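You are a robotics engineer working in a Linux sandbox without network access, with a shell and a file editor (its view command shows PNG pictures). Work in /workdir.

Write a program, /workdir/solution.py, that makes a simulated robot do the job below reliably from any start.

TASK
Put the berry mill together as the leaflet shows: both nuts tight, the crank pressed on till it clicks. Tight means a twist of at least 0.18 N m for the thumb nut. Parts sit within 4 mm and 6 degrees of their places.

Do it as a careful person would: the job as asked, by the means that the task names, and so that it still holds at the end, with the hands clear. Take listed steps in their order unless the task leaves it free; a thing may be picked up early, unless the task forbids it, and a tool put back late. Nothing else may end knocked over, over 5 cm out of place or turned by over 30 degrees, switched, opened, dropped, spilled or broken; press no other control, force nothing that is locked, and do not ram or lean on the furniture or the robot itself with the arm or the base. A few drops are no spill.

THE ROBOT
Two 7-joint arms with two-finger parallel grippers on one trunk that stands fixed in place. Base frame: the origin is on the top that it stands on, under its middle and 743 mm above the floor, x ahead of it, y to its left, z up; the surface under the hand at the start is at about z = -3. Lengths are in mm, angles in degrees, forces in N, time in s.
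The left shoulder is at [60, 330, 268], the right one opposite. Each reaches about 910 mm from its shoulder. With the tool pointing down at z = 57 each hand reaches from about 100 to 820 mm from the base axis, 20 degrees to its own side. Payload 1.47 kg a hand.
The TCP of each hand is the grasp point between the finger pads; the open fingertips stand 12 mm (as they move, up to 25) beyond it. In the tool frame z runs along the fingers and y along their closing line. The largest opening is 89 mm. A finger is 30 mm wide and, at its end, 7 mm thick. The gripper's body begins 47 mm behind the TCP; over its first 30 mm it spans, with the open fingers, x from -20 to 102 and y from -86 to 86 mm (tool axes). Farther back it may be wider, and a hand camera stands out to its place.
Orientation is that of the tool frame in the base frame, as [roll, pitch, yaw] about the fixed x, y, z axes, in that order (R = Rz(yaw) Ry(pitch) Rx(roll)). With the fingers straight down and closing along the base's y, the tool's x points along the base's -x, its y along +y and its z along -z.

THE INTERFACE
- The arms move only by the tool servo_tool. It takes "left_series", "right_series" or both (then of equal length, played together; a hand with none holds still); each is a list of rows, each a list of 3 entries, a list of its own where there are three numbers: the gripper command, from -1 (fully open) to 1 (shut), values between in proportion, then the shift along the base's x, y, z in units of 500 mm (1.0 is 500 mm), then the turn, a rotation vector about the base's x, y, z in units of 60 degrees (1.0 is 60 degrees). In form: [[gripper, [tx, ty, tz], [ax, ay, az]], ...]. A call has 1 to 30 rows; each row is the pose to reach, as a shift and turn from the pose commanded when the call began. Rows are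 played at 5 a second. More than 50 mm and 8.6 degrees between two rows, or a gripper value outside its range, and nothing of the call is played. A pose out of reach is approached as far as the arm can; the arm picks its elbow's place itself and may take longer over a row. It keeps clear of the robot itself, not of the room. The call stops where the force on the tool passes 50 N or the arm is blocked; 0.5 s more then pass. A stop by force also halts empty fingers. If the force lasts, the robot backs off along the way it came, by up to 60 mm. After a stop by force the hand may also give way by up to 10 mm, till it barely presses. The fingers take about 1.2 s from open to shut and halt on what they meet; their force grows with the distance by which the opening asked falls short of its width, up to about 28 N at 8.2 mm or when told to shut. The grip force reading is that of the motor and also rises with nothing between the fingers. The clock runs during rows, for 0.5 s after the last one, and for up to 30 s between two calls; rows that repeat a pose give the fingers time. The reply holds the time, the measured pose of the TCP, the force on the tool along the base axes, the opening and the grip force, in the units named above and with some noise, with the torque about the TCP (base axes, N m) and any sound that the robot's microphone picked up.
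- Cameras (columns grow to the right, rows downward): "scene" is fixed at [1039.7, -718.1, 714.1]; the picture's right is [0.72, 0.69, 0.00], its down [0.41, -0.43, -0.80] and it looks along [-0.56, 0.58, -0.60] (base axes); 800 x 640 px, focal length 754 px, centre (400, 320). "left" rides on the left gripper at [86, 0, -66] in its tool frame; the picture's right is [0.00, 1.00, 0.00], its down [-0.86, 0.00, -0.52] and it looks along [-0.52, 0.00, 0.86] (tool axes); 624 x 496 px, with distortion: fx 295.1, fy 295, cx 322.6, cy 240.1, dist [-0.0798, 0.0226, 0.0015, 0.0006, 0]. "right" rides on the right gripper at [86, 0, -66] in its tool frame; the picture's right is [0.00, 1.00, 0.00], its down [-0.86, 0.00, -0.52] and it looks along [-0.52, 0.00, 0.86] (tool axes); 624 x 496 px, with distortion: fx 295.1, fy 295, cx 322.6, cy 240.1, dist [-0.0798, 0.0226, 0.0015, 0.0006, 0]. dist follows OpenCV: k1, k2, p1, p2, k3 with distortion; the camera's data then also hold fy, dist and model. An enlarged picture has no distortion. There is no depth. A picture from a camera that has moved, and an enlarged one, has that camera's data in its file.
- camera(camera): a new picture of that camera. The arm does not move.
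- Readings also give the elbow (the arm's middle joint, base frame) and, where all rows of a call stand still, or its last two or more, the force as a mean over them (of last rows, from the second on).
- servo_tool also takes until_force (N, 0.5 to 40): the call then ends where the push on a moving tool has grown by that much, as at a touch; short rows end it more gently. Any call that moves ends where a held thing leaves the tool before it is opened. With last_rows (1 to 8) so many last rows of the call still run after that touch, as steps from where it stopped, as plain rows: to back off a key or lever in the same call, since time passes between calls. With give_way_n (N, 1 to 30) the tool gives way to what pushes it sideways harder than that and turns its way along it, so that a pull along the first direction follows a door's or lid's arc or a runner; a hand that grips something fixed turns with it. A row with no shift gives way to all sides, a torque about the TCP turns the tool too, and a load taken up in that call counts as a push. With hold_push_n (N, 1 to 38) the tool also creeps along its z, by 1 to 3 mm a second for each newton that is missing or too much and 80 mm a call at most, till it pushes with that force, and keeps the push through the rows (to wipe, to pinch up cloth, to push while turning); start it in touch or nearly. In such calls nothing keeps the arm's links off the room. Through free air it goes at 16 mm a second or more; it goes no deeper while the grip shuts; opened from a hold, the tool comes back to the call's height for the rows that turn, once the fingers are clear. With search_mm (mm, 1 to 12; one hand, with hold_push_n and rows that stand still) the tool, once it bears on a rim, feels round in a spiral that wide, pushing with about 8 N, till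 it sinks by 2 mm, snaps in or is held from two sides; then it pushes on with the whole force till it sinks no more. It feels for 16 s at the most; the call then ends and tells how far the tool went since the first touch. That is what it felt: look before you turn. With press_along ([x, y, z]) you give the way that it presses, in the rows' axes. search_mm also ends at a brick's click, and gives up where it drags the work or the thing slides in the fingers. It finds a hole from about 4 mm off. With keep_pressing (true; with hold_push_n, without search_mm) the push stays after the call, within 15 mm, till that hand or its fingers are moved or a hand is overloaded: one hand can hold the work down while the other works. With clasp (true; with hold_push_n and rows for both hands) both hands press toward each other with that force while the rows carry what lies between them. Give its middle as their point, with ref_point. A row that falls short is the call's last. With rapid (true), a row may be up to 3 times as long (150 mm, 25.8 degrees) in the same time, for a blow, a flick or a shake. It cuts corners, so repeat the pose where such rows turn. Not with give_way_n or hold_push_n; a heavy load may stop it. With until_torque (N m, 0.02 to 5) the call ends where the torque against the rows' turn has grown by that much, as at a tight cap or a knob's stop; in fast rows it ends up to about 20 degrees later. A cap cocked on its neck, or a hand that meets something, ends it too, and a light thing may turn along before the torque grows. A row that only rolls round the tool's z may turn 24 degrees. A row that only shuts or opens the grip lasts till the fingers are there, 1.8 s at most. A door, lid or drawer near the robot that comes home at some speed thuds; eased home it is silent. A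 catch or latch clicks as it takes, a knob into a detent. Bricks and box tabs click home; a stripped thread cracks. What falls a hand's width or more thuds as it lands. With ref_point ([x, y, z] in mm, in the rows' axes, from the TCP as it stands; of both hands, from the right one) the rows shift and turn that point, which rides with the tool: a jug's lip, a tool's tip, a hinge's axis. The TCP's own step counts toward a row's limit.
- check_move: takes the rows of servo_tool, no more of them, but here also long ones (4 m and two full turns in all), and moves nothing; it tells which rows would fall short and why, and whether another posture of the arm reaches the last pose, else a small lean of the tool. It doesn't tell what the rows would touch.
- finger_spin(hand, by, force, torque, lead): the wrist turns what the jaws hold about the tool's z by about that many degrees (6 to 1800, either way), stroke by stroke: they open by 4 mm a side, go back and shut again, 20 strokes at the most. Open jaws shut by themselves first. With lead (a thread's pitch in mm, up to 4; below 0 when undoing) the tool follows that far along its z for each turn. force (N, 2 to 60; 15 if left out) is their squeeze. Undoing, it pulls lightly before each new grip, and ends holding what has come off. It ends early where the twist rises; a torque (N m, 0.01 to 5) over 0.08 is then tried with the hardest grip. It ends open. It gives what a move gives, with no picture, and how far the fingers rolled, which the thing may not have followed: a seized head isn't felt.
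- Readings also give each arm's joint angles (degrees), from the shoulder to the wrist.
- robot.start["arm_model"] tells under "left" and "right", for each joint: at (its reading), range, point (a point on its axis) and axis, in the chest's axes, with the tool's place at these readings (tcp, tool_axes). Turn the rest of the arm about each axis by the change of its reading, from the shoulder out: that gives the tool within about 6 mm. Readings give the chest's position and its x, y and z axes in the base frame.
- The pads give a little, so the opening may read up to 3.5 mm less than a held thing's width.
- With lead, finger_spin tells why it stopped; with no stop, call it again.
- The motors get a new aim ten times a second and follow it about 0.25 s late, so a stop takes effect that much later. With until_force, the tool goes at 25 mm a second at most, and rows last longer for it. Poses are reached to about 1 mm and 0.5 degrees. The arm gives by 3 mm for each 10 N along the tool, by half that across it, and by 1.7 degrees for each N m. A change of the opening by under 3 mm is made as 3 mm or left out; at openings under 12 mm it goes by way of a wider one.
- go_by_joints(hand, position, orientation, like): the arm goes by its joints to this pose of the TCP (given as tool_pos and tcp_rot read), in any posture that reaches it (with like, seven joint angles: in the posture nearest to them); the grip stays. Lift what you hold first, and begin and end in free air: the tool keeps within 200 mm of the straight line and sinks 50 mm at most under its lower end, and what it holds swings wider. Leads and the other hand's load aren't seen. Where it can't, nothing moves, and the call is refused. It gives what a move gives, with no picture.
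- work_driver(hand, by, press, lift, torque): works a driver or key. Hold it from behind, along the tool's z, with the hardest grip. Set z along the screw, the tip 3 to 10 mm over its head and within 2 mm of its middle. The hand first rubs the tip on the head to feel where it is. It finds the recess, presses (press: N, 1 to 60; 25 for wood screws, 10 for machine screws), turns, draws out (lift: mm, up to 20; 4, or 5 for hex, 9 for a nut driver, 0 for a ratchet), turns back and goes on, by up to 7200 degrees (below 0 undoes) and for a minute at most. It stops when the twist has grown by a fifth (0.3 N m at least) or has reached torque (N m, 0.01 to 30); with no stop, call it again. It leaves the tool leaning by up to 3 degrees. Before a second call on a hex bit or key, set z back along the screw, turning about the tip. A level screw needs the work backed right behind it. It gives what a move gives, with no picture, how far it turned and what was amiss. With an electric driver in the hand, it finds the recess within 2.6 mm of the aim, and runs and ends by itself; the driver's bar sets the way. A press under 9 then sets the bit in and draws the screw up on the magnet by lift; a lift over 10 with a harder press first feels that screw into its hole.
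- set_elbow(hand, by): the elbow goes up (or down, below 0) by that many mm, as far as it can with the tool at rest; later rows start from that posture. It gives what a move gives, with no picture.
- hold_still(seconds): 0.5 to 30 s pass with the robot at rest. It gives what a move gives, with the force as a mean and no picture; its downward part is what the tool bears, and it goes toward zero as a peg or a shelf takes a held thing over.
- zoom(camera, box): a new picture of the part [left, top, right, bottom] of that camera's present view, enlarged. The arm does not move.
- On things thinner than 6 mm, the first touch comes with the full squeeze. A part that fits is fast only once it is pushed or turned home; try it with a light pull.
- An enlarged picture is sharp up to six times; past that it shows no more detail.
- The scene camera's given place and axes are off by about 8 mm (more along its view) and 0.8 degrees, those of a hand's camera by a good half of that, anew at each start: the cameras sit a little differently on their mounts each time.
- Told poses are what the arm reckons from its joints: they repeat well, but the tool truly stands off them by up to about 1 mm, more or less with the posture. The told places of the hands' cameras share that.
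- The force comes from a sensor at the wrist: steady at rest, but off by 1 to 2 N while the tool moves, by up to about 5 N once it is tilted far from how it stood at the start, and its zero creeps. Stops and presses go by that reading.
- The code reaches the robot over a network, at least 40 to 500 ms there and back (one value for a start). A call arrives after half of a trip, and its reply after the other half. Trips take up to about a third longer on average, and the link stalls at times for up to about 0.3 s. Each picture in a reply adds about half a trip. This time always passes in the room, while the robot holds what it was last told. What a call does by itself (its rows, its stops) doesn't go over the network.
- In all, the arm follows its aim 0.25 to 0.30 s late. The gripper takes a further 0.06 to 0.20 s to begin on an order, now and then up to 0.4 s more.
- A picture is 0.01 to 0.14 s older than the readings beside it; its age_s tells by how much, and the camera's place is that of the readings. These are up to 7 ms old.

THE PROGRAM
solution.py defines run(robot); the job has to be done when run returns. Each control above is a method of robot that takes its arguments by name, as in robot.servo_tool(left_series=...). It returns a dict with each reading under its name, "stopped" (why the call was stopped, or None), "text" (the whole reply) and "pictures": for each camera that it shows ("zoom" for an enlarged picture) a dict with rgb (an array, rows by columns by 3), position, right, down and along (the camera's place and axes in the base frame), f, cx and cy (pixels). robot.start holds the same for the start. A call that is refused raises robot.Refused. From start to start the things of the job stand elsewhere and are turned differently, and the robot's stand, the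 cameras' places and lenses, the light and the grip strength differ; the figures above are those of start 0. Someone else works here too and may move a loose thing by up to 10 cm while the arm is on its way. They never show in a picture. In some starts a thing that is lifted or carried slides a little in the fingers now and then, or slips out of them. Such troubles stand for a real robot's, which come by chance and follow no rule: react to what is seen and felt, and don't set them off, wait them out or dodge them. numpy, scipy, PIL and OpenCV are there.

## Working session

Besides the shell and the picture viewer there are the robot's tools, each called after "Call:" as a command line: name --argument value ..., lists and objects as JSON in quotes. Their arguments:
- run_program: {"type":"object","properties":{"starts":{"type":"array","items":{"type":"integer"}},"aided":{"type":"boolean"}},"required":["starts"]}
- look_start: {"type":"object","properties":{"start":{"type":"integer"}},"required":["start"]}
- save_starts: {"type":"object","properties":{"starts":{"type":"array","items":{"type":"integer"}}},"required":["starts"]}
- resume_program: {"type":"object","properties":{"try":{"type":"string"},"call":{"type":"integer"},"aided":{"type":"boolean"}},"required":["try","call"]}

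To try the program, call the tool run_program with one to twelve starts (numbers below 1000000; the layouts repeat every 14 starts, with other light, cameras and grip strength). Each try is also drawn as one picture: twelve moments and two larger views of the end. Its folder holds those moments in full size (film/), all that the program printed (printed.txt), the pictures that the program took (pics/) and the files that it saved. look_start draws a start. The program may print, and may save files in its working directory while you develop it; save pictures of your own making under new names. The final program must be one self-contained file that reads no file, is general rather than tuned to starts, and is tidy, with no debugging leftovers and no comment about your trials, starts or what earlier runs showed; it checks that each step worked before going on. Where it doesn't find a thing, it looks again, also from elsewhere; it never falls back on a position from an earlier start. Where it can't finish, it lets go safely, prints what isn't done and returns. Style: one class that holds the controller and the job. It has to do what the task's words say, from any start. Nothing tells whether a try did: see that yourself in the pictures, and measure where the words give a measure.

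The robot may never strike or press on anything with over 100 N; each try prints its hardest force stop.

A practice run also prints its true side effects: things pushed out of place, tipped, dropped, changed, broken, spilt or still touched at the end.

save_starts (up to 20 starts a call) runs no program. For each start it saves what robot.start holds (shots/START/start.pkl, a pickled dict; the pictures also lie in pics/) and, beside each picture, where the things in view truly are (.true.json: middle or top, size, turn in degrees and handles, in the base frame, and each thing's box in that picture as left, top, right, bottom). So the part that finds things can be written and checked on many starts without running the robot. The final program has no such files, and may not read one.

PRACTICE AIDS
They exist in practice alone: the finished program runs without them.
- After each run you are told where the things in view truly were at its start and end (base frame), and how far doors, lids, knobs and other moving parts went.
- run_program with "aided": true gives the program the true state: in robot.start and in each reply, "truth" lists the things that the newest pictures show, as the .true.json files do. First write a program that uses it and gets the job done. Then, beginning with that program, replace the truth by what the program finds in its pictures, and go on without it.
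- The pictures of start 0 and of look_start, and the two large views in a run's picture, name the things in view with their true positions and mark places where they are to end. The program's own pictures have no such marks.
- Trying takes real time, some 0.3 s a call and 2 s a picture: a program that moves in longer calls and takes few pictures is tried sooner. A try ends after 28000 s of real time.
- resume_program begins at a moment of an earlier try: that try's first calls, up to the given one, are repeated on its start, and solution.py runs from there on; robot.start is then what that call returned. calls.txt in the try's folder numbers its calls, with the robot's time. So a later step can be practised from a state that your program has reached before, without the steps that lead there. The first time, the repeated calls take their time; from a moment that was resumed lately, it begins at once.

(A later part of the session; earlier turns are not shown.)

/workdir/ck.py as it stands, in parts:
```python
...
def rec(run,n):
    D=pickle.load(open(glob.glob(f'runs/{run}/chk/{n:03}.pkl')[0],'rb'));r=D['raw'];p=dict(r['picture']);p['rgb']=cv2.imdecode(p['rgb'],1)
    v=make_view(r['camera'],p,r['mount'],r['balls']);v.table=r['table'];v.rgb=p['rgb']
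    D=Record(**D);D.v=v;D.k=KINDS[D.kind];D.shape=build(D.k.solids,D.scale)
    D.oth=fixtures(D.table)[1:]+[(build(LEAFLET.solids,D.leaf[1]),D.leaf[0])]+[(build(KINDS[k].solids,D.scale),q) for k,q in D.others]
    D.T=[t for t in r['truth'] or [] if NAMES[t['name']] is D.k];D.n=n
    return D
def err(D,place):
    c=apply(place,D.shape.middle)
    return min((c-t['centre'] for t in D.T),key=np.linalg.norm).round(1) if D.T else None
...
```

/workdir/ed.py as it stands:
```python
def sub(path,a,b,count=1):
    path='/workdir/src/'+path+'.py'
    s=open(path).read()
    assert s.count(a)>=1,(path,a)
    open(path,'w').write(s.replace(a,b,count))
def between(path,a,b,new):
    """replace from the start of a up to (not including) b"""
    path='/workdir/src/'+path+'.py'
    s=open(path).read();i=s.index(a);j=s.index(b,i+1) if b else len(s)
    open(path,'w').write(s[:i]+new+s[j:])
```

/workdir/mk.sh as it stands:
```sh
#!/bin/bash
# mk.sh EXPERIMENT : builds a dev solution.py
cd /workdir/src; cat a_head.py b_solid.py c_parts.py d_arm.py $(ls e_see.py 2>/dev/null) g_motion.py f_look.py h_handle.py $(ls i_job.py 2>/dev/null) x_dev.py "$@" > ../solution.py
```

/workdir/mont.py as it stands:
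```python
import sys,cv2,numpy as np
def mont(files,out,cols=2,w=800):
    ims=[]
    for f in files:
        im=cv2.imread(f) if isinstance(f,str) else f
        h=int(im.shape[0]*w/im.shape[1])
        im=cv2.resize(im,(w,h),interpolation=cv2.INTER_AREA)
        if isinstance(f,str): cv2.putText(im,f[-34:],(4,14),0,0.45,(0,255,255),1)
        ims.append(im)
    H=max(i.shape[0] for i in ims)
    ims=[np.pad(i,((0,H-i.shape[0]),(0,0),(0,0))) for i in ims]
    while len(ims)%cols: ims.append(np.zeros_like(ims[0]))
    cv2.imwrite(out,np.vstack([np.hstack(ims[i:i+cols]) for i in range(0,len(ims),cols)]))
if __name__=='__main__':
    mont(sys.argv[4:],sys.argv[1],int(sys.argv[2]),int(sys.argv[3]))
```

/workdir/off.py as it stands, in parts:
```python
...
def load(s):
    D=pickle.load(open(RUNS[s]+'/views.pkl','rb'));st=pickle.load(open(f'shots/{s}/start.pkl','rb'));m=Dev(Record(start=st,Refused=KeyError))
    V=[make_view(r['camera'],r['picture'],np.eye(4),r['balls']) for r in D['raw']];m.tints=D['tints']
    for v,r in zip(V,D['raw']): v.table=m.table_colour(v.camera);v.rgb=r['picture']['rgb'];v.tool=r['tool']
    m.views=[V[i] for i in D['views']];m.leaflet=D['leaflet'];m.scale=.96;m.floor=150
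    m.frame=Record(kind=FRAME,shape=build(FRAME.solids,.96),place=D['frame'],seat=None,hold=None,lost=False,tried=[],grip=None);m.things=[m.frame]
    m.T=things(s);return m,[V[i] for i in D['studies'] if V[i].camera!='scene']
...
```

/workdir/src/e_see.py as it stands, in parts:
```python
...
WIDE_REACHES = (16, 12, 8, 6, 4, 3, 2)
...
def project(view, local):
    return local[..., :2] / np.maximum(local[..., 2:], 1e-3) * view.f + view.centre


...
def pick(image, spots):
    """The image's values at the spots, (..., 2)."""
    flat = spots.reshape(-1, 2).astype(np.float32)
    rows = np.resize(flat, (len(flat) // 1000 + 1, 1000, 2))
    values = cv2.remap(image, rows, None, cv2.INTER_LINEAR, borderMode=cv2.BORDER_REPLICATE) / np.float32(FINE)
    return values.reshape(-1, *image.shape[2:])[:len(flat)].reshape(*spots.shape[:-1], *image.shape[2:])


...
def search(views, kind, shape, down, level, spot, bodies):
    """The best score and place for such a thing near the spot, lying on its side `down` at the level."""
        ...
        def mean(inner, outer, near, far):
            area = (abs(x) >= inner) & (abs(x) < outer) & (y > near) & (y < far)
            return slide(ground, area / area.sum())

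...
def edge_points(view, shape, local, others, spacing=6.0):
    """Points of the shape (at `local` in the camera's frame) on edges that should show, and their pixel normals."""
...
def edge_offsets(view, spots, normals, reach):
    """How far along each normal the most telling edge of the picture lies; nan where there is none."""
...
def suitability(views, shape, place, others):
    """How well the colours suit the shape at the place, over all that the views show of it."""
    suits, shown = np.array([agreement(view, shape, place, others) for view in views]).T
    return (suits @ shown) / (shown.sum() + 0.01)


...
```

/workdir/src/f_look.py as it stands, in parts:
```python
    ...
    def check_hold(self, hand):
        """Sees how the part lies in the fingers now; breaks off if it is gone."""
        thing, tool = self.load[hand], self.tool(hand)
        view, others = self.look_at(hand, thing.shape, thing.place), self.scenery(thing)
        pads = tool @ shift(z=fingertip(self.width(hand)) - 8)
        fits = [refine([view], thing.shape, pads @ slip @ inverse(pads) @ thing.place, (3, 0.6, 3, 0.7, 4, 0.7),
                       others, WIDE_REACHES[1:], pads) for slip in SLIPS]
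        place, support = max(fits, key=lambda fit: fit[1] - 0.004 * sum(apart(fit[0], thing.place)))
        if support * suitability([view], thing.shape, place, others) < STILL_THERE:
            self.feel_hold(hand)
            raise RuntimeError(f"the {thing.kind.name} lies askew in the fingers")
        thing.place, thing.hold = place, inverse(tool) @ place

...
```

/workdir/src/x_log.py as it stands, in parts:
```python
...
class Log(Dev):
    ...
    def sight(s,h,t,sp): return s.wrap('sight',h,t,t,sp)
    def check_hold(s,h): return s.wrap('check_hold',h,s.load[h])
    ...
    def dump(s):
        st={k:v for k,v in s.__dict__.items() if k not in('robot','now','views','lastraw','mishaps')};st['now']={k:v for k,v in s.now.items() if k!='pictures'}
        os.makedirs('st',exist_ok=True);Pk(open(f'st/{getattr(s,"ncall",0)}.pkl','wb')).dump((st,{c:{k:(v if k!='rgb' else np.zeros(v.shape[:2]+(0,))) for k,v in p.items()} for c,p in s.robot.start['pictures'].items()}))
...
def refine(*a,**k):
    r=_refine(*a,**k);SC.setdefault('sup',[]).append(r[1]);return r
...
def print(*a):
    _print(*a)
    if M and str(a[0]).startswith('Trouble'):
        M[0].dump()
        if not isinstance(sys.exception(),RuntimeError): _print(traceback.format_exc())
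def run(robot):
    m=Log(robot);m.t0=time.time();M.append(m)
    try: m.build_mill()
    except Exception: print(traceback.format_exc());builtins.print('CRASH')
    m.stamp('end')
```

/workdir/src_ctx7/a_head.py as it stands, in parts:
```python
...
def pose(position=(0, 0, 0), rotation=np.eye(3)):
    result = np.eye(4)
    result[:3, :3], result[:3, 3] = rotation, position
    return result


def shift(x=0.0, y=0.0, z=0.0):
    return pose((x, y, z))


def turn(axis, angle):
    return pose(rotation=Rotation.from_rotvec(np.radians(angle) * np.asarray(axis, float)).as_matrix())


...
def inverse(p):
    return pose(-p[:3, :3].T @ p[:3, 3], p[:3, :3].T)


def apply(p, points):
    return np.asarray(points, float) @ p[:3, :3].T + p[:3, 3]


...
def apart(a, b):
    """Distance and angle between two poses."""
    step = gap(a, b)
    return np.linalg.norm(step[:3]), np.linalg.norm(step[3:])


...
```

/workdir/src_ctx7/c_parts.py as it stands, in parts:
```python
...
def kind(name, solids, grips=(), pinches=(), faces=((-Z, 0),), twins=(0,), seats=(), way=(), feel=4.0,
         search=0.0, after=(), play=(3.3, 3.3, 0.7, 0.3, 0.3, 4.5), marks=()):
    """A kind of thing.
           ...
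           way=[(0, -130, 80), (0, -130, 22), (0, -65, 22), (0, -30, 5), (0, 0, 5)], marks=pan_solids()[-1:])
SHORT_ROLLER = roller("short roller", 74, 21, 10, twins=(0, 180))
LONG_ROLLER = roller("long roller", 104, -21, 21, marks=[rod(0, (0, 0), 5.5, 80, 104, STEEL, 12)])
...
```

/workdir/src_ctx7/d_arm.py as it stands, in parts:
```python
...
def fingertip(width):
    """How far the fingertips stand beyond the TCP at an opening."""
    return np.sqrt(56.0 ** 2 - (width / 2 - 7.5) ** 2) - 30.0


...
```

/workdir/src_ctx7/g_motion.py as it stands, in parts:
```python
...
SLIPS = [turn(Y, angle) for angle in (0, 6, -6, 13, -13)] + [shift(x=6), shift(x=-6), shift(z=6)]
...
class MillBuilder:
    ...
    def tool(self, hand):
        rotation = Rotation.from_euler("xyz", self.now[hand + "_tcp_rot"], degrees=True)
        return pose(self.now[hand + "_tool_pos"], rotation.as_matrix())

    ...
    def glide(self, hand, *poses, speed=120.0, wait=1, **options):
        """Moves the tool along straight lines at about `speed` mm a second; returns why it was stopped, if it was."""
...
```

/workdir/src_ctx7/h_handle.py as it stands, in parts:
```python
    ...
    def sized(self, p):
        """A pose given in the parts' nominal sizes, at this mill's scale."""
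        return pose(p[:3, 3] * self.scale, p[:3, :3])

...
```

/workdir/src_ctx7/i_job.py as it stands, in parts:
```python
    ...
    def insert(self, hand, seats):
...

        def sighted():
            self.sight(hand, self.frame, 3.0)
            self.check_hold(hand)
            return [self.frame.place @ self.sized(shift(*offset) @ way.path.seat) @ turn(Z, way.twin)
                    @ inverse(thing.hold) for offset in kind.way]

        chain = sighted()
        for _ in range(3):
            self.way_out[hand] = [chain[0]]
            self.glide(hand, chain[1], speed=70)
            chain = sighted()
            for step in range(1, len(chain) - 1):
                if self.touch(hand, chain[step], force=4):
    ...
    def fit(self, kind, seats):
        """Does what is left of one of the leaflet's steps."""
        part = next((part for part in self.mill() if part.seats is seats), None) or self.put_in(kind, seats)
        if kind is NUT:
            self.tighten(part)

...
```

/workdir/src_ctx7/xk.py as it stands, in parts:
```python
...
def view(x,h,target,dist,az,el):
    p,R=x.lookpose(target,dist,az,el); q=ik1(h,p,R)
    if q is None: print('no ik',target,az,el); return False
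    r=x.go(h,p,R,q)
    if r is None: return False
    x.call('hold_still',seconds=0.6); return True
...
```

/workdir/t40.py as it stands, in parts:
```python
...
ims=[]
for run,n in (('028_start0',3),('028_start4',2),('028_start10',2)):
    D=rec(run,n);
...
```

View /workdir/v/a.png

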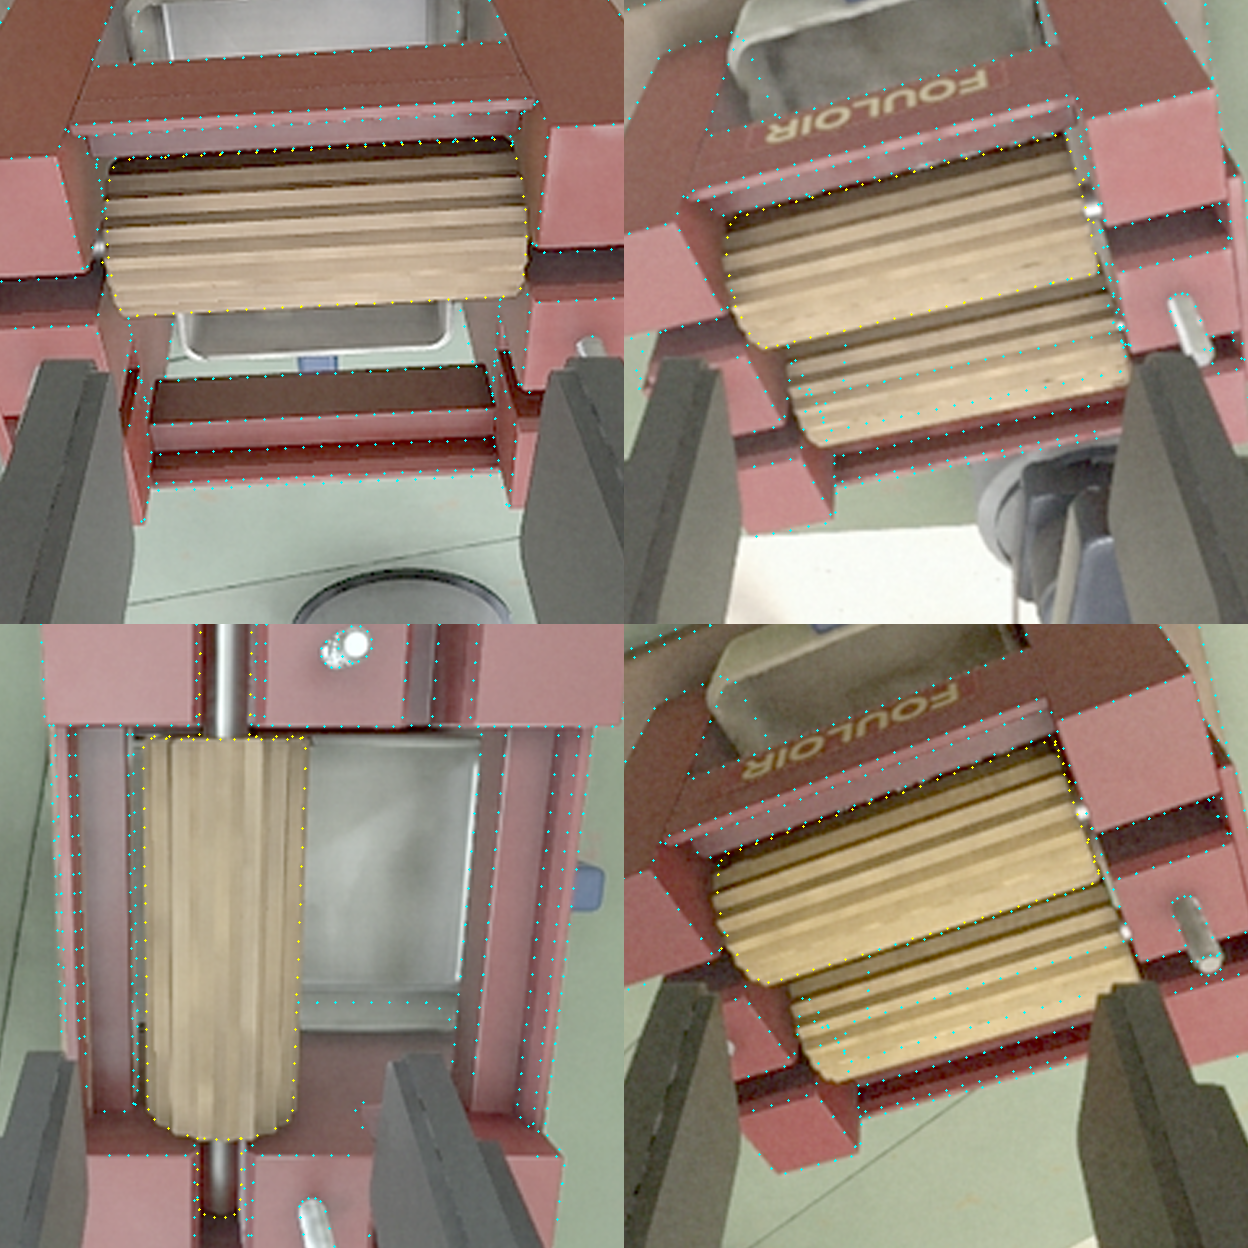

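```bash
cd /workdir && export OMP_NUM_THREADS=1 OPENBLAS_NUM_THREADS=1 && cat > t44.py <<'E'
exec(open('ck.py').read())
import re
for f in sorted(glob.glob(f'runs/{sys.argv[1]}_start*/dev.txt')):
    L=open(f).read().split('\n');run=f.split('/')[1]
    for i,l in enumerate(L):
        if l.startswith('check_hold') and 'roller' in l and "'until_f': 4" in L[i+1] and "'until_f': 3" in L[i+2]:
            p=np.array(eval(re.search(r'[lr] (\[[-\d.]+, [-\d.]+, [-\d.]+\])',L[i+2])[1]))
            D=rec(run,int(l.split()[1][1:]));tf=[t for t in D.raw['truth'] if t['name']=='mill frame'][0];F=[q for k,q in D.others if k=='frame'][0]
            T=pose([*tf['centre'][:2],tf['foot_top_z'][0]],F[:3,:3]);tool=D.raw['tool'][D.hand];d=p-tool[:3,3]
            tr=apply(inverse(T),D.T[0]['centre']+d)-D.shape.middle;es=apply(inverse(F),D.after[:3,3]+d)
            sx=np.sign(tool[:3,0]@F[:3,0])
            print(run[:3],run[9:],D.kind[0],'true',(tr*(sx,1,1/D.scale)).round(1),'est',(es*(sx,1,1/D.scale)).round(1),'tilt',D.T[0]['tilt'],'cam',int(sx),'STOP' if 'STOP' in L[i+2] else '')
E
python3 t44.py '02[58]'
```

```text
025 0 s true [ -1.4  20.9 121.2] est [ -1.8  20.4 119.5] tilt 87 cam -1 STOP
025 0 l true [  1.7 -19.9 121.5] est [  0.5 -19.5 119.3] tilt 89 cam 1 
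025 1 s true [  1.8  21.5 139.7] est [  0.6  20.2 134.2] tilt 89 cam 1 STOP
025 1 s true [  1.3  19.3 112.1] est [  0.   19.3 107.7] tilt 89 cam 1 
025 1 l true [  2.1 -20.  123.1] est [  0.5 -20.  118.6] tilt 89 cam 1 
025 11 s true [  1.7  19.  137.6] est [  0.9  19.4 135.1] tilt 88 cam 1 STOP
025 11 s true [ -0.9  19.7 108.3] est [ -0.6  19.7 106.8] tilt 88 cam 1 
025 11 l true [  0.7 -19.6 120.6] est [  0.3 -19.5 118.9] tilt 89 cam 1 
025 12 s true [  0.4  19.6 108.9] est [-1.000e-01  2.020e+01  1.069e+02] tilt 91 cam 1 
025 12 l true [  0.7 -19.5 121.7] est [-1.000e-01 -1.960e+01  1.193e+02] tilt 89 cam 1 STOP
025 3 s true [ -0.8  19.3 118.7] est [1.00e-01 1.96e+01 1.17e+02] tilt 89 cam -1 STOP
025 3 l true [ -0.3 -20.4 119.7] est [ -1.4 -19.6 118.2] tilt 92 cam 1 
025 5 s true [  0.2  20.9 107.9] est [ -0.5  20.9 108. ] tilt 89 cam -1 
025 5 l true [  0.2 -21.1 121.5] est [ -0.6 -20.8 119. ] tilt 89 cam 1 
025 6 s true [  1.2  19.9 109.8] est [  1.   20.4 108.4] tilt 91 cam -1 STOP
025 6 l true [ -0.4 -22.  121.5] est [ -0.2 -20.9 119. ] tilt 91 cam -1 
025 7 s true [  2.2  20.6 138.5] est [  0.8  20.2 135.4] tilt 89 cam -1 STOP
025 7 s true [  1.7  20.9 110.4] est [  0.3  20.8 106.7] tilt 89 cam -1 
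025 7 l true [  0.7 -20.1 121.9] est [ -0.4 -21.1 118.8] tilt 91 cam -1 
025 8 s true [-208.1  221.5   10.3] est [ -0.8  19.3 126.5] tilt 90 cam 1 STOP
025 8 s true [-208.   221.9   19.9] est [  0.8  19.8 136.4] tilt 90 cam 1 STOP
025 8 s true [-207.7  221.    11.3] est [-1.000e-01  2.000e+01  1.271e+02] tilt 90 cam 1 STOP
025 8 s true [-208.4  221.9    6.4] est [1.000e-01 1.980e+01 1.229e+02] tilt 90 cam 1 STOP
025 8 s true [-207.8  220.7    8.3] est [  0.8  19.5 124. ] tilt 90 cam 1 STOP
025 8 s true [-206.6  221.4    7.8] est [ -0.6  20.  122.5] tilt 90 cam 1 STOP
025 8 s true [-206.9  221.6   19.7] est [ -0.   20.1 136. ] tilt 90 cam 1 STOP
025 8 s true [-208.5  221.8   10. ] est [  0.2  19.1 129.5] tilt 90 cam 1 STOP
025 8 s true [-208.8  221.    13.4] est [ -0.2  19.8 129.3] tilt 90 cam 1 STOP
025 8 s true [-208.1  220.9   18.9] est [-1.000e-01  1.940e+01  1.359e+02] tilt 90 cam 1 STOP
025 8 s true [-207.5  221.4   19.1] est [ -0.9  19.8 135.7] tilt 90 cam 1 STOP
025 8 s true [-206.3  221.1   19.3] est [  0.9  19.7 134.5] tilt 90 cam 1 STOP
025 8 s true [-207.9  221.1    9.8] est [  0.   19.5 126.4] tilt 90 cam 1 STOP
025 8 s true [-209.7  221.3   15.8] est [ -1.8  20.6 129.6] tilt 90 cam 1 STOP
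025 8 s true [-206.8  222.2    9. ] est [  0.8  19.8 127.6] tilt 90 cam 1 STOP
025 8 s true [-207.3  222.3   17.5] est [  1.1  20.6 135.6] tilt 90 cam 1 STOP
025 8 s true [-206.9  221.1   20. ] est [1.000e-01 1.940e+01 1.363e+02] tilt 90 cam 1 STOP
025 8 s true [-207.4  221.2   19.4] est [  0.2  20.7 135.2] tilt 90 cam 1 STOP
025 8 s true [-207.3  221.    18.6] est [  1.3  20.  135.6] tilt 90 cam 1 STOP
025 8 s true [-207.1  221.     6.3] est [  0.6  20.1 123.2] tilt 90 cam 1 STOP
025 8 s true [-207.   221.2    7.4] est [ -0.   19.8 122.9] tilt 90 cam 1 STOP
028 10 s true [ -0.7  19.8 110.8] est [ -0.7  19.8 110.6] tilt 90 cam 1 STOP
028 10 l true [  0.9 -18.9 121.5] est [  0.6 -19.5 120.9] tilt 91 cam -1 
028 13 s true [  0.5  20.5 111.7] est [ -0.7  20.6 109.5] tilt 91 cam -1 
028 13 l true [ 1.000e-01 -2.120e+01  1.221e+02] est [ -0.7 -20.9 120.4] tilt 91 cam -1 
028 8 s true [  2.6  19.4 111.6] est [  0.   20.5 111.2] tilt 88 cam 1 STOP
028 8 l true [  2.1 -20.3 121.5] est [ -0.2 -19.8 120.3] tilt 88 cam 1 
028 9 s true [  1.3  19.5 138.2] est [  0.9  19.9 136.4] tilt 88 cam 1 STOP
028 9 s true [  2.1  17.5 139.8] est [1.00e-01 1.90e+01 1.36e+02] tilt 89 cam 1 STOP
028 9 s true [ -0.2  19.  112.4] est [ -1.3  19.9 110.2] tilt 91 cam 1 
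028 9 l true [ -7.  -19.9 143.9] est [ -0.7 -20.  141.7] tilt 86 cam 1 STOP
028 9 l true [ -5.1 -20.2 143.2] est [ -0.  -19.8 140.9] tilt 87 cam 1 STOP
028 9 l true [-10.5 -20.6 143.3] est [ -1.3 -20.  141.9] tilt 87 cam 1 STOP
028 9 l true [ -0.9 -19.3 121.6] est [-1.000e-01 -1.920e+01  1.206e+02] tilt 89 cam 1 
```

```bash
cd /workdir && export OMP_NUM_THREADS=1 OPENBLAS_NUM_THREADS=1 && grep -E "^check_hold.*long roller" runs/028_start9/dev.txt | head -5 | cut -c1-170; python3 ck.py 028_start9 $(grep -E "^check_hold.*long roller" runs/028_start9/dev.txt | head -4 | grep -oE "#[0-9]+" | tr -d '#')
```

```text
check_hold #56 long roller ok moved 2.2 3.1 sup [0.7, 0.43, 0.51, 0.57, 0.48, 0.59] agr [0.92 1.  ] err [-0.8  1.1 -1.2] yaw 0.9 tilt 90
check_hold #58 long roller ok moved 7.5 0.2 sup [0.64, 0.49, 0.56, 0.69, 0.49, 0.66] agr [0.87 1.  ] err [-3.4 -5.1 -2. ] yaw -29.6 tilt 87
check_hold #60 long roller ok moved 0.6 0.3 sup [0.59, 0.51, 0.5, 0.66, 0.66, 0.69] agr [0.85 1.  ] err [-3.5 -4.9 -1.8] yaw -31.6 tilt 86
check_hold #62 long roller ok moved 1.1 0.2 sup [0.63, 0.58, 0.47, 0.56, 0.55, 0.7] agr [0.86 1.  ] err [-2.4 -4.  -1.9] yaw -29.7 tilt 87
check_hold #64 long roller ok moved 4.1 1.9 sup [0.61, 0.55, 0.5, 0.73, 0.64, 0.74] agr [0.84 1.  ] err [-3.8 -7.7 -1.4] yaw -21.4 tilt 87
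```

View /workdir/v/a.png

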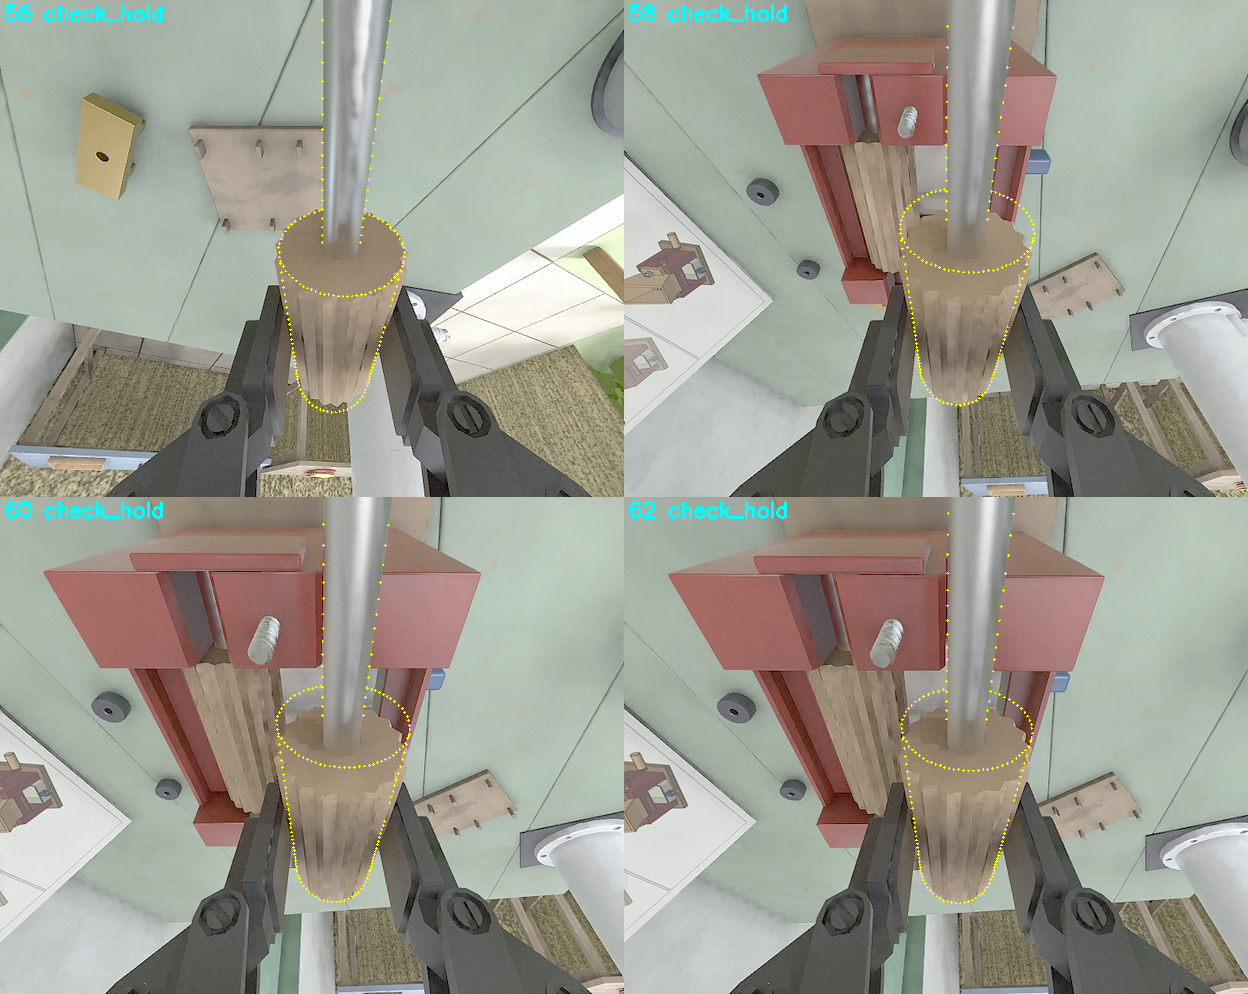

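```bash
cd /workdir && export OMP_NUM_THREADS=1 OPENBLAS_NUM_THREADS=1 && cat > t45.py <<'E'
exec(open('ck.py').read())
import re
def contrast(view,shape,place,others,offs):
    local=inverse(view.place)@place;pts,n=edge_points(view,shape,local,others)
    if not len(pts): return 0
    s=project(view,apply(local,pts))
    d=sum(pick(view.smooth,s+k*n)-pick(view.smooth,s-k*n) for k in offs)/len(offs)
    d=np.linalg.norm(d-.6*d.mean(1,keepdims=True),axis=1)
    return np.sqrt(np.minimum(d,3)).mean()
R=[]
for f in sorted(glob.glob('runs/02[58]_start*/dev.txt'))[int(sys.argv[1])::2]:
    run=f.split('/')[1]
    if run in('025_start8','028_start0','028_start2','028_start4'): continue
    for l in open(f):
        if l.startswith('check_hold') and ' ok ' in l:
            D=rec(run,int(l.split()[1][1:]))
            if not D.T: continue
            tool=D.raw['tool'][D.hand];pads=tool@shift(z=fingertip(D.raw['width'][D.hand])-8);F=[]
            for slip in SLIPS:
                p,s=refine([D.v],D.shape,pads@slip@inverse(pads)@D.before,(3,.6,3,.7,4,.7),D.oth,WIDE_REACHES[1:],pads)
                F.append([s,suitability([D.v],D.shape,p,D.oth),contrast(D.v,D.shape,p,D.oth,(2,)),contrast(D.v,D.shape,p,D.oth,(2,4,6)),sum(apart(p,D.before)),*(err(D,p)@tool[:3,:3])])
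            R.append((run,D.n,D.kind,np.array(F)))
pickle.dump(R,open(f't45_{sys.argv[1]}.pkl','wb'))
E
(timeout 560 python3 t45.py 0 & timeout 560 python3 t45.py 1; wait); cat > t46.py <<'E'
import pickle,numpy as np
R=pickle.load(open('t45_0.pkl','rb'))+pickle.load(open('t45_1.pkl','rb'))
rules={'old':lambda s,u,c,C,d:s-.004*d,'oldp':lambda s,u,c,C,d:s-.012*d,'s*C':lambda s,u,c,C,d:np.log(s*C+1e-6)-.005*d,'s*u*C':lambda s,u,c,C,d:np.log(s*C*u+1e-6)-.005*d,
's*u2*C3':lambda s,u,c,C,d:np.log(s*C**3*u*u+1e-6)-.01*d,'s*u2*c3':lambda s,u,c,C,d:np.log(s*c**3*u*u+1e-6)-.01*d,'C':lambda s,u,c,C,d:np.log(C+1e-6)-.002*d,'Cu':lambda s,u,c,C,d:np.log(C*u+1e-6)-.002*d,'su3':lambda s,u,c,C,d:np.log(s*u**3+1e-6)-.01*d,'first':lambda s,u,c,C,d:-np.arange(len(s))}
ks=sorted({r[2] for r in R});print(ks,len(R))
for n,f in rules.items():
    o=[]
    for k in ks:
        e=np.array([np.linalg.norm(F[f(*F.T[:5]).argmax(),[5,7]]) for _,_,kk,F in R if kk==k]);o.append(f'{e.mean():.2f}/{e.max():4.1f}/{(e>4).sum()}')
    print(f'{n:8}',' '.join(o))
E
python3 t46.py
```

```text
['cap', 'crank', 'hopper', 'long roller', 'nut', 'pan', 'short roller'] 357
old      1.33/ 3.4/0 1.63/ 3.3/0 1.41/ 3.1/0 2.67/ 8.7/6 1.47/ 6.5/1 2.13/ 7.2/5 1.92/ 5.3/2
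oldp     1.34/ 3.4/0 1.63/ 3.3/0 1.41/ 3.1/0 2.53/ 8.7/5 1.40/ 3.6/0 1.91/ 4.4/4 1.88/ 4.2/1
s*C      1.34/ 3.6/0 1.65/ 3.3/0 1.41/ 3.1/0 2.68/13.1/4 1.43/ 5.0/1 2.09/ 7.8/6 1.81/ 3.4/0
s*u*C    1.35/ 3.6/0 1.65/ 3.3/0 1.41/ 3.1/0 2.69/13.1/4 1.44/ 6.5/1 2.17/ 7.8/7 1.82/ 3.4/0
s*u2*C3  1.35/ 3.6/0 1.67/ 3.3/0 1.41/ 3.1/0 2.90/13.6/4 1.41/ 5.0/1 2.19/ 7.8/7 1.87/ 3.4/0
s*u2*c3  1.34/ 3.4/0 1.65/ 3.3/0 1.41/ 3.1/0 2.69/13.1/4 1.44/ 6.5/2 2.28/ 8.0/8 1.82/ 3.4/0
C        1.33/ 3.6/0 1.75/ 3.4/0 1.41/ 3.1/0 3.11/13.6/4 1.43/ 5.0/1 2.37/12.6/6 1.82/ 3.6/0
Cu       1.37/ 3.6/0 1.73/ 3.4/0 1.41/ 3.1/0 2.52/13.1/2 1.42/ 5.0/1 2.43/12.6/7 1.89/ 3.6/0
su3      1.34/ 3.6/0 1.63/ 3.3/0 1.43/ 3.1/0 2.66/ 8.7/5 1.47/ 6.5/1 1.98/ 7.8/5 1.89/ 4.2/1
first    1.33/ 3.6/0 1.87/ 3.3/0 1.51/ 4.6/1 2.48/ 6.2/4 1.33/ 3.7/0 1.93/ 4.4/2 1.89/ 5.1/1
```

```bash
cd /workdir && export OMP_NUM_THREADS=1 OPENBLAS_NUM_THREADS=1 && cat > t47.py <<'E'
import pickle,numpy as np
np.set_printoptions(suppress=True,linewidth=150)
R=pickle.load(open('t45_0.pkl','rb'))+pickle.load(open('t45_1.pkl','rb'))
for run,n,k,F in R:
    e=np.linalg.norm(F[:,[5,7]],axis=1);b=F[:,0].argmax()
    if abs(e[0]-e[b])>1.5: print(run,n,k,'first',F[0,[0,1,3,4,5,7]].round(2),'best',F[b,[0,1,3,4,5,7]].round(2))
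for k in sorted({r[2] for r in R}):
    E=np.array([F[0,5:] for _,_,kk,F in R if kk==k]);print(k,E.mean(0).round(1),E.std(0).round(1))
E
python3 t47.py
```

```text
025_start0 15 pan first [0.65 0.84 1.03 1.06 0.55 1.7 ] best [ 0.68  0.81  0.96  6.12  4.32 -2.58]
025_start12 18 pan first [ 0.53  0.81  0.85  3.05  1.14 -1.7 ] best [ 0.77  0.8   1.06 13.63  1.94  6.9 ]
025_start12 31 pan first [ 0.53  0.82  0.88 11.74  2.08 -2.52] best [ 0.68  0.83  0.91 22.04  0.01  1.6 ]
025_start3 71 short roller first [ 0.74  0.92  1.27  4.73  2.24 -0.41] best [ 0.77  0.89  1.22  7.62  5.27 -0.71]
025_start3 79 long roller first [ 0.52  0.88  1.01  5.51 -1.62 -1.94] best [ 0.68  0.9   1.14  6.11  3.9  -1.51]
025_start3 81 long roller first [0.66 0.92 1.26 6.54 0.79 1.22] best [ 0.69  0.9   1.24  1.38  3.33 -1.41]
025_start3 150 nut first [ 0.75  0.86  1.15  2.57 -0.99  1.39] best [ 0.79  0.87  1.12 12.61 -3.97  4.43]
025_start3 156 nut first [ 0.69  0.86  1.21  3.65 -0.81  1.13] best [ 0.77  0.88  1.13 12.9  -4.38  4.82]
025_start3 177 hopper first [ 0.5   0.78  1.11 10.41  3.2  -3.33] best [ 0.85  0.85  1.44  4.37 -0.68  1.21]
025_start3 187 crank first [ 0.71  0.95  1.27  6.18 -1.6   1.55] best [ 0.8   0.95  1.29  2.24 -0.41 -0.07]
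025_start3 189 crank first [ 0.67  0.97  1.27  2.43 -1.59  2.64] best [0.76 0.96 1.21 8.93 0.4  0.92]
025_start6 15 pan first [ 0.74  0.84  1.15  2.57 -0.2  -3.4 ] best [ 0.76  0.9   1.13 12.12 -0.07  1.2 ]
025_start6 17 pan first [ 0.71  0.84  1.13  0.73  0.37 -3.5 ] best [0.81 0.92 1.19 9.9  0.62 0.91]
028_start13 17 pan first [ 0.77  0.79  1.25  2.09 -0.38  0.58] best [ 0.87  0.7   1.2  13.11 -1.12 -6.39]
028_start9 58 long roller first [ 0.63  0.86  1.1   3.09 -0.82  2.42] best [0.69 0.86 0.96 7.68 6.36 0.69]
028_start9 64 long roller first [ 0.61  0.83  1.03  3.36  5.65 -2.14] best [ 0.74  0.83  1.03  5.99  8.69 -0.29]
028_start9 74 long roller first [0.71 0.9  1.13 0.41 0.66 0.71] best [ 0.72  0.84  1.11  8.04  6.93 -0.02]
028_start9 132 nut first [0.78 0.82 1.28 7.93 0.67 0.9 ] best [ 0.82  0.82  1.2   5.41 -1.08  2.9 ]
028_start9 168 nut first [0.81 0.83 1.27 8.98 0.47 0.3 ] best [ 0.83  0.83  1.18  5.75 -1.44  2.4 ]
028_start9 192 nut first [ 0.77  0.92  1.2   4.76 -0.47  0.6 ] best [ 0.8   0.9   1.34 27.76  4.32 -2.56]
025_start1 35 pan first [ 0.67  0.97  1.09  3.08 -2.05  0.29] best [ 0.85  0.98  1.05  6.7  -2.97  3.19]
025_start1 41 pan first [ 0.63  0.83  0.92  3.83 -1.79 -2.01] best [ 0.71  0.85  1.   17.48 -1.4  -7.7 ]
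025_start1 49 pan first [ 0.71  0.83  0.99  1.61 -1.74  0.85] best [ 0.72  0.81  1.03  7.21 -1.25  4.43]
025_start1 57 short roller first [0.69 0.89 1.06 1.91 2.3  0.91] best [0.76 0.88 1.05 3.84 0.61 0.2 ]
025_start11 26 short roller first [ 0.69  0.94  1.15  1.6  -0.57  2.89] best [ 0.72  0.91  1.1   7.88  0.73 -0.19]
025_start2 24 short roller first [ 0.61  0.8   1.08  4.68 -3.08  4.1 ] best [ 0.68  0.81  1.1   2.8  -1.43  2.64]
025_start7 30 pan first [ 0.78  0.97  1.03  3.1  -2.6   1.31] best [ 0.85  0.97  0.99  1.37 -0.4   1.3 ]
025_start7 115 crank first [ 0.8   0.95  1.27  4.56 -1.97  1.84] best [ 0.86  0.95  1.28  2.26 -1.    0.31]
025_start7 117 crank first [ 0.78  0.96  1.23  2.07 -2.    2.17] best [ 0.89  0.96  1.25  5.31 -1.18  0.77]
028_start10 110 crank first [0.71 0.82 1.39 4.5  0.   1.87] best [ 0.72  0.8   1.27 15.26 -2.98  5.15]
028_start8 13 pan first [ 0.67  0.7   1.02  1.57 -1.83 -1.71] best [ 0.74  0.71  1.   14.4  -1.49 -7.91]
028_start8 17 pan first [ 0.6   0.87  0.84  1.58 -0.6  -4.1 ] best [ 0.71  0.88  0.8   5.37 -0.55 -1.5 ]
028_start8 26 short roller first [ 0.71  0.9   1.22  1.78 -0.91 -0.52] best [ 0.72  0.89  1.17  9.21  1.   -4.38]
cap [-0.3  0.   0.6] [0.6 0.6 1.3]
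crank [-0.4 -0.5  1.3] [1.1 0.6 1. ]
hopper [ 0.1 -0.   1.1] [0.8 0.7 1. ]
long roller [-0.1  0.1  1.7] [1.8 0.7 1.3]
nut [-0.3 -0.   0.7] [0.8 0.5 1.1]
pan [-0.2  0.2  0.4] [1.  0.7 1.8]
short roller [0.1 0.  1.3] [1.  0.6 1.3]
```

```bash
cd /workdir && export OMP_NUM_THREADS=1 OPENBLAS_NUM_THREADS=1 && python3 - <<'E'
s=open('t45.py').read()
s=s.replace("R=[]\n","""def firm(view,shape,place,others):
    local=inverse(view.place)@place;pts,n=edge_points(view,shape,local,others)
    if not len(pts): return [0]*3
    s=project(view,apply(local,pts))
    return [np.nan_to_num(np.exp(-(edge_offsets(view,s,n,r)/t)**2)).mean() for r,t in ((6,1.5),(10,2.5),(14,4))]
R=[]
""").replace("*(err(D,p)@tool[:3,:3])]","*(err(D,p)@tool[:3,:3]),*firm(D.v,D.shape,p,D.oth),*p[:3].ravel()]")
open('t45.py','w').write(s)
E
(timeout 560 python3 t45.py 0 & timeout 560 python3 t45.py 1; wait); cat > t46.py <<'E'
import pickle,numpy as np
from scipy import optimize
np.set_printoptions(suppress=True,linewidth=150)
R=pickle.load(open('t45_0.pkl','rb'))+pickle.load(open('t45_1.pkl','rb'))
A=np.array([r[3] for r in R]);K=np.array([r[2] for r in R]);ks=sorted(set(K))
E=np.linalg.norm(A[...,[5,7]]-(0,.8),axis=2)
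names=['sup','suit','c','C','f6','f10','f14','d','first']
Ft=np.dstack([np.log(A[...,[0,1,2,3,8,9,10]]+1e-3),A[...,4]/100,np.tile(np.arange(8)==0,(len(A),1))])
def show(n,w):
    e=E[np.arange(len(E)),(Ft@w).argmax(1)];print(f'{n:12}',' '.join(f'{e[K==k].mean():.2f}/{e[K==k].max():4.1f}/{(e[K==k]>3).sum()}' for k in ks),(e**2).mean().round(2))
W=lambda **k:np.array([k.get(n,0) for n in names],float)
show('first',W(first=1));show('old',W(sup=1,d=-.55))
for f in ('f6','f10','f14'): show(f,W(**{f:1},d=-.55));show(f+'+',W(**{f:1},suit=1,C=1,d=-1,first=.05))
e=E.min(1);print('oracle',(e**2).mean())
def loss(w):
    s=Ft@w;p=np.exp(s-s.max(1,keepdims=True));p/=p.sum(1,keepdims=True);return (p*np.minimum(E,8)**2).sum(1).mean()+2e-5*w@w
w=optimize.minimize(loss,np.zeros(9)).x;print(dict(zip(names,w.round(1).tolist())));show('learned',w)
E
python3 t46.py
```

```text
first        1.19/ 3.5/3 1.46/ 3.2/1 0.94/ 5.2/1 1.95/ 6.4/10 1.19/ 3.6/2 1.77/ 5.2/7 1.53/ 4.5/2 2.89
old          1.18/ 3.4/2 1.32/ 2.9/0 0.81/ 2.4/0 2.19/ 8.8/11 1.31/ 5.9/2 1.82/ 7.3/8 1.57/ 5.5/2 3.38
f6           1.19/ 3.4/3 1.35/ 2.9/0 0.80/ 2.4/0 2.47/13.4/11 1.32/ 5.9/2 1.76/ 7.3/8 1.79/ 6.3/4 3.9
f6+          1.19/ 3.5/3 1.42/ 2.9/0 0.80/ 2.4/0 2.11/13.4/9 1.21/ 3.0/1 1.83/ 8.6/7 1.44/ 2.7/0 3.29
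f10          1.18/ 3.5/3 1.39/ 2.9/0 0.81/ 2.3/0 2.09/13.4/9 1.32/ 5.5/2 2.03/ 7.3/10 1.75/ 5.3/4 3.74
f10+         1.19/ 3.5/3 1.41/ 3.2/1 0.80/ 2.4/0 2.11/13.4/9 1.16/ 3.0/1 1.83/ 8.6/6 1.51/ 4.5/1 3.32
f14          1.21/ 3.5/2 1.35/ 2.9/0 0.81/ 2.3/0 1.98/13.7/7 1.21/ 5.5/1 2.24/ 6.4/13 1.56/ 4.5/1 3.47
f14+         1.19/ 3.5/3 1.39/ 3.2/1 0.80/ 2.4/0 1.83/ 6.2/8 1.14/ 3.0/1 1.81/ 6.4/8 1.50/ 4.5/1 2.7
oracle 1.3189094263780634
{'sup': 2.3, 'suit': 2.6, 'c': 3.0, 'C': 0.3, 'f6': 10.3, 'f10': 6.0, 'f14': 0.7, 'd': -3.4, 'first': 9.8}
learned      1.19/ 3.5/3 1.46/ 3.2/1 0.80/ 2.4/0 1.95/ 6.4/10 1.19/ 3.6/2 1.77/ 5.2/7 1.53/ 4.5/2 2.82
```

```bash
cd /workdir && export OMP_NUM_THREADS=1 OPENBLAS_NUM_THREADS=1 && python3 - <<'E'
from ed import *
sub('f_look','''        place, support = max(fits, key=lambda fit: fit[1] - 0.004 * sum(apart(fit[0], thing.place)))
''','''        place, support = max(fits, key=lambda fit: fit[1] + 0.1 * (fit is fits[0]) - sum(apart(fit[0], thing.place)) / 150)
''')
sub('i_job','''        def sighted():
            self.sight(hand, self.frame, 3.0)
            self.check_hold(hand)
            return [self.frame.place @ self.sized(shift(*offset) @ way.path.seat) @ turn(Z, way.twin)
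                    @ inverse(thing.hold) for offset in kind.way]

        chain = sighted()
        for _ in range(3):
            self.way_out[hand] = [chain[0]]
            self.glide(hand, chain[1], speed=70)
            chain = sighted()
''','''        def sighted():
            self.sight(hand, self.frame, 3.0)
            self.check_hold(hand)
            return np.array([self.frame.place @ self.sized(shift(*offset) @ way.path.seat) @ turn(Z, way.twin)
                             @ inverse(thing.hold) for offset in kind.way])

        chain = sighted()
        for aside in (0, 0, 0) if kind.search else (0, -1.5, 1.5, -3, 3):
            self.way_out[hand] = [chain[0]]
            self.glide(hand, chain[1], speed=70)
            chain = sighted() @ shift(x=aside)
''')
sub('c_parts','74, 21, 10, twins','74, 21, 15, twins')
E
./mk.sh x_log.py; grep -nE "^(Trouble|LAY|==|begin|examine)" runs/028_start9/dev.txt | sed -n '/fit nut/,$p' | head -32 | cut -c1-120; ls runs/028_start9/st | tr '\n' ' '; sed -n 1,30p dry.py
```

```text
355:== fit nut | call 350 t 552.4 real 719 sim 586 cpu 97 MB 505
358:begin left cost 0.3 open 50 z [-0.  0. -1.]
370:begin left cost 0.1 open 29 z [-0.   -0.01 -1.  ]
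389:begin left cost 0.9 open 50 z [-0.01 -0.01 -1.  ]
427:== fit nut | call 416 t 813.5 real 1084 sim 947 cpu 102 MB 505
430:begin left cost 0.4 open 50 z [ 0. -0. -1.]
440:Trouble: the nut has slipped out of the fingers.
444:examine #121 nut 0.73 err [-0.2 -0.1 -1.9] yaw -36.8 tilt 180 up [ 0. -0. -1.] bottom -0.7
447:begin left cost 0.7 open 50 z [-0. -0. -1.]
458:LAY [490.   0.  12.]
460:begin left cost 1.1 open 29 z [ 0.  0. -1.]
471:begin left cost 0.7 open 50 z [ 0. -0. -1.]
482:LAY [490.   0.  12.]
484:begin left cost 1.0 open 29 z [ 0. -0. -1.]
494:begin left cost 1.0 open 50 z [-0. -0. -1.]
505:LAY [490.   0.  12.]
507:begin left cost 1.1 open 29 z [ 0.  0. -1.]
517:begin left cost 1.0 open 50 z [ 0. -0. -1.]
528:LAY [490.   0.  12.]
530:begin left cost 1.1 open 29 z [ 0. -0. -1.]
540:begin left cost 1.3 open 50 z [-0.12  0.23 -0.97]
551:LAY [490.   0.  12.]
553:begin left cost 1.7 open 29 z [-0.13  0.22 -0.97]
561:Trouble: the nut cannot be picked up for fitting.
564:begin left cost 1.3 open 50 z [-0.13  0.22 -0.97]
575:LAY [490.   0.  12.]
577:begin left cost 1.7 open 29 z [-0.13  0.22 -0.97]
587:begin left cost 1.4 open 50 z [ 0. -0. -1.]
598:LAY [490.   0.  12.]
600:begin left cost 1.7 open 29 z [ 0.  0. -1.]
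610:begin left cost 1.4 open 50 z [ 0. -0. -1.]
621:LAY [490.   0.  12.]
143.pkl 175.pkl 19.pkl 216.pkl 252.pkl 285.pkl 293.pkl 326.pkl 350.pkl 416.pkl 427.pkl 536.pkl 636.pkl 736.pkl 79.pkl import sys,pickle,time
exec(open('solution.py').read())
from show import things
ROOMS=pickle.load(open('rooms.pkl','rb'))
class Refused(Exception): pass
class Fake:
    Refused=Refused
    def __init__(s,st):
        s.start=st;s.q={h:np.array(st[h+'_joint angles']) for h in HANDS};s.w={h:89. for h in HANDS};s.n=0;s.t=0
        st.update(s.state())
    def state(s,stop=None,text=''):
        d=dict(stopped=stop,text=text);s.n+=1
        for h in HANDS:
            T=forward(h,s.q[h])[0]
            d.update({h+'_tool_pos':T[:3,3].tolist(),h+'_tcp_rot':Rotation.from_matrix(T[:3,:3]).as_euler('xyz',degrees=True).tolist(),h+'_joint angles':s.q[h].tolist(),h+'_grip_width':s.w[h],h+'_force':[0,0,0]})
        return d
    def go_by_joints(s,hand,position,orientation,like): s.t+=1+np.abs(s.q[hand]-like).max()/40;s.q[hand]=np.array(like);return s.state()
    def servo_tool(s,**k):
        h='left' if 'left_series' in k else 'right';rows=k[h+'_series'];assert 1<=len(rows)<=30;T0=s.m.aim[h];last=np.zeros(6)
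        for g,t,a in rows:
            st=np.r_[np.array(t)*500,np.array(a)*60];assert np.linalg.norm((st-last)[:3])<=50 and apart(nudge(st),nudge(last))[1]<=8.6,(st,last);last=st
            T=pose(T0[:3,3]+st[:3],nudge(st)[:3,:3]@T0[:3,:3]);q,ok=solve_joints(h,T[None],s.q[h][None]);s.q[h]=q[0]
        if not ok[0]: print('  SHORT',h,apart(forward(h,q)[0],T),q.round())
        s.t+=len(rows)*.2+.5
        s.w[h]=(1-g)/2*89
        if g==1 and s.m.gw: s.w[h]=s.m.gw
        return s.state('touch' if k.get('until_force')==3 and s.m.tch else None,'heard: snap' if 'hold_push_n' in k and 'search_mm' not in k else '')
    def finger_spin(s,hand,by,**k):
        s.k=getattr(s,'k',0)+1;s.w[hand]=37.
        for a in (.3,.3,.4):
```

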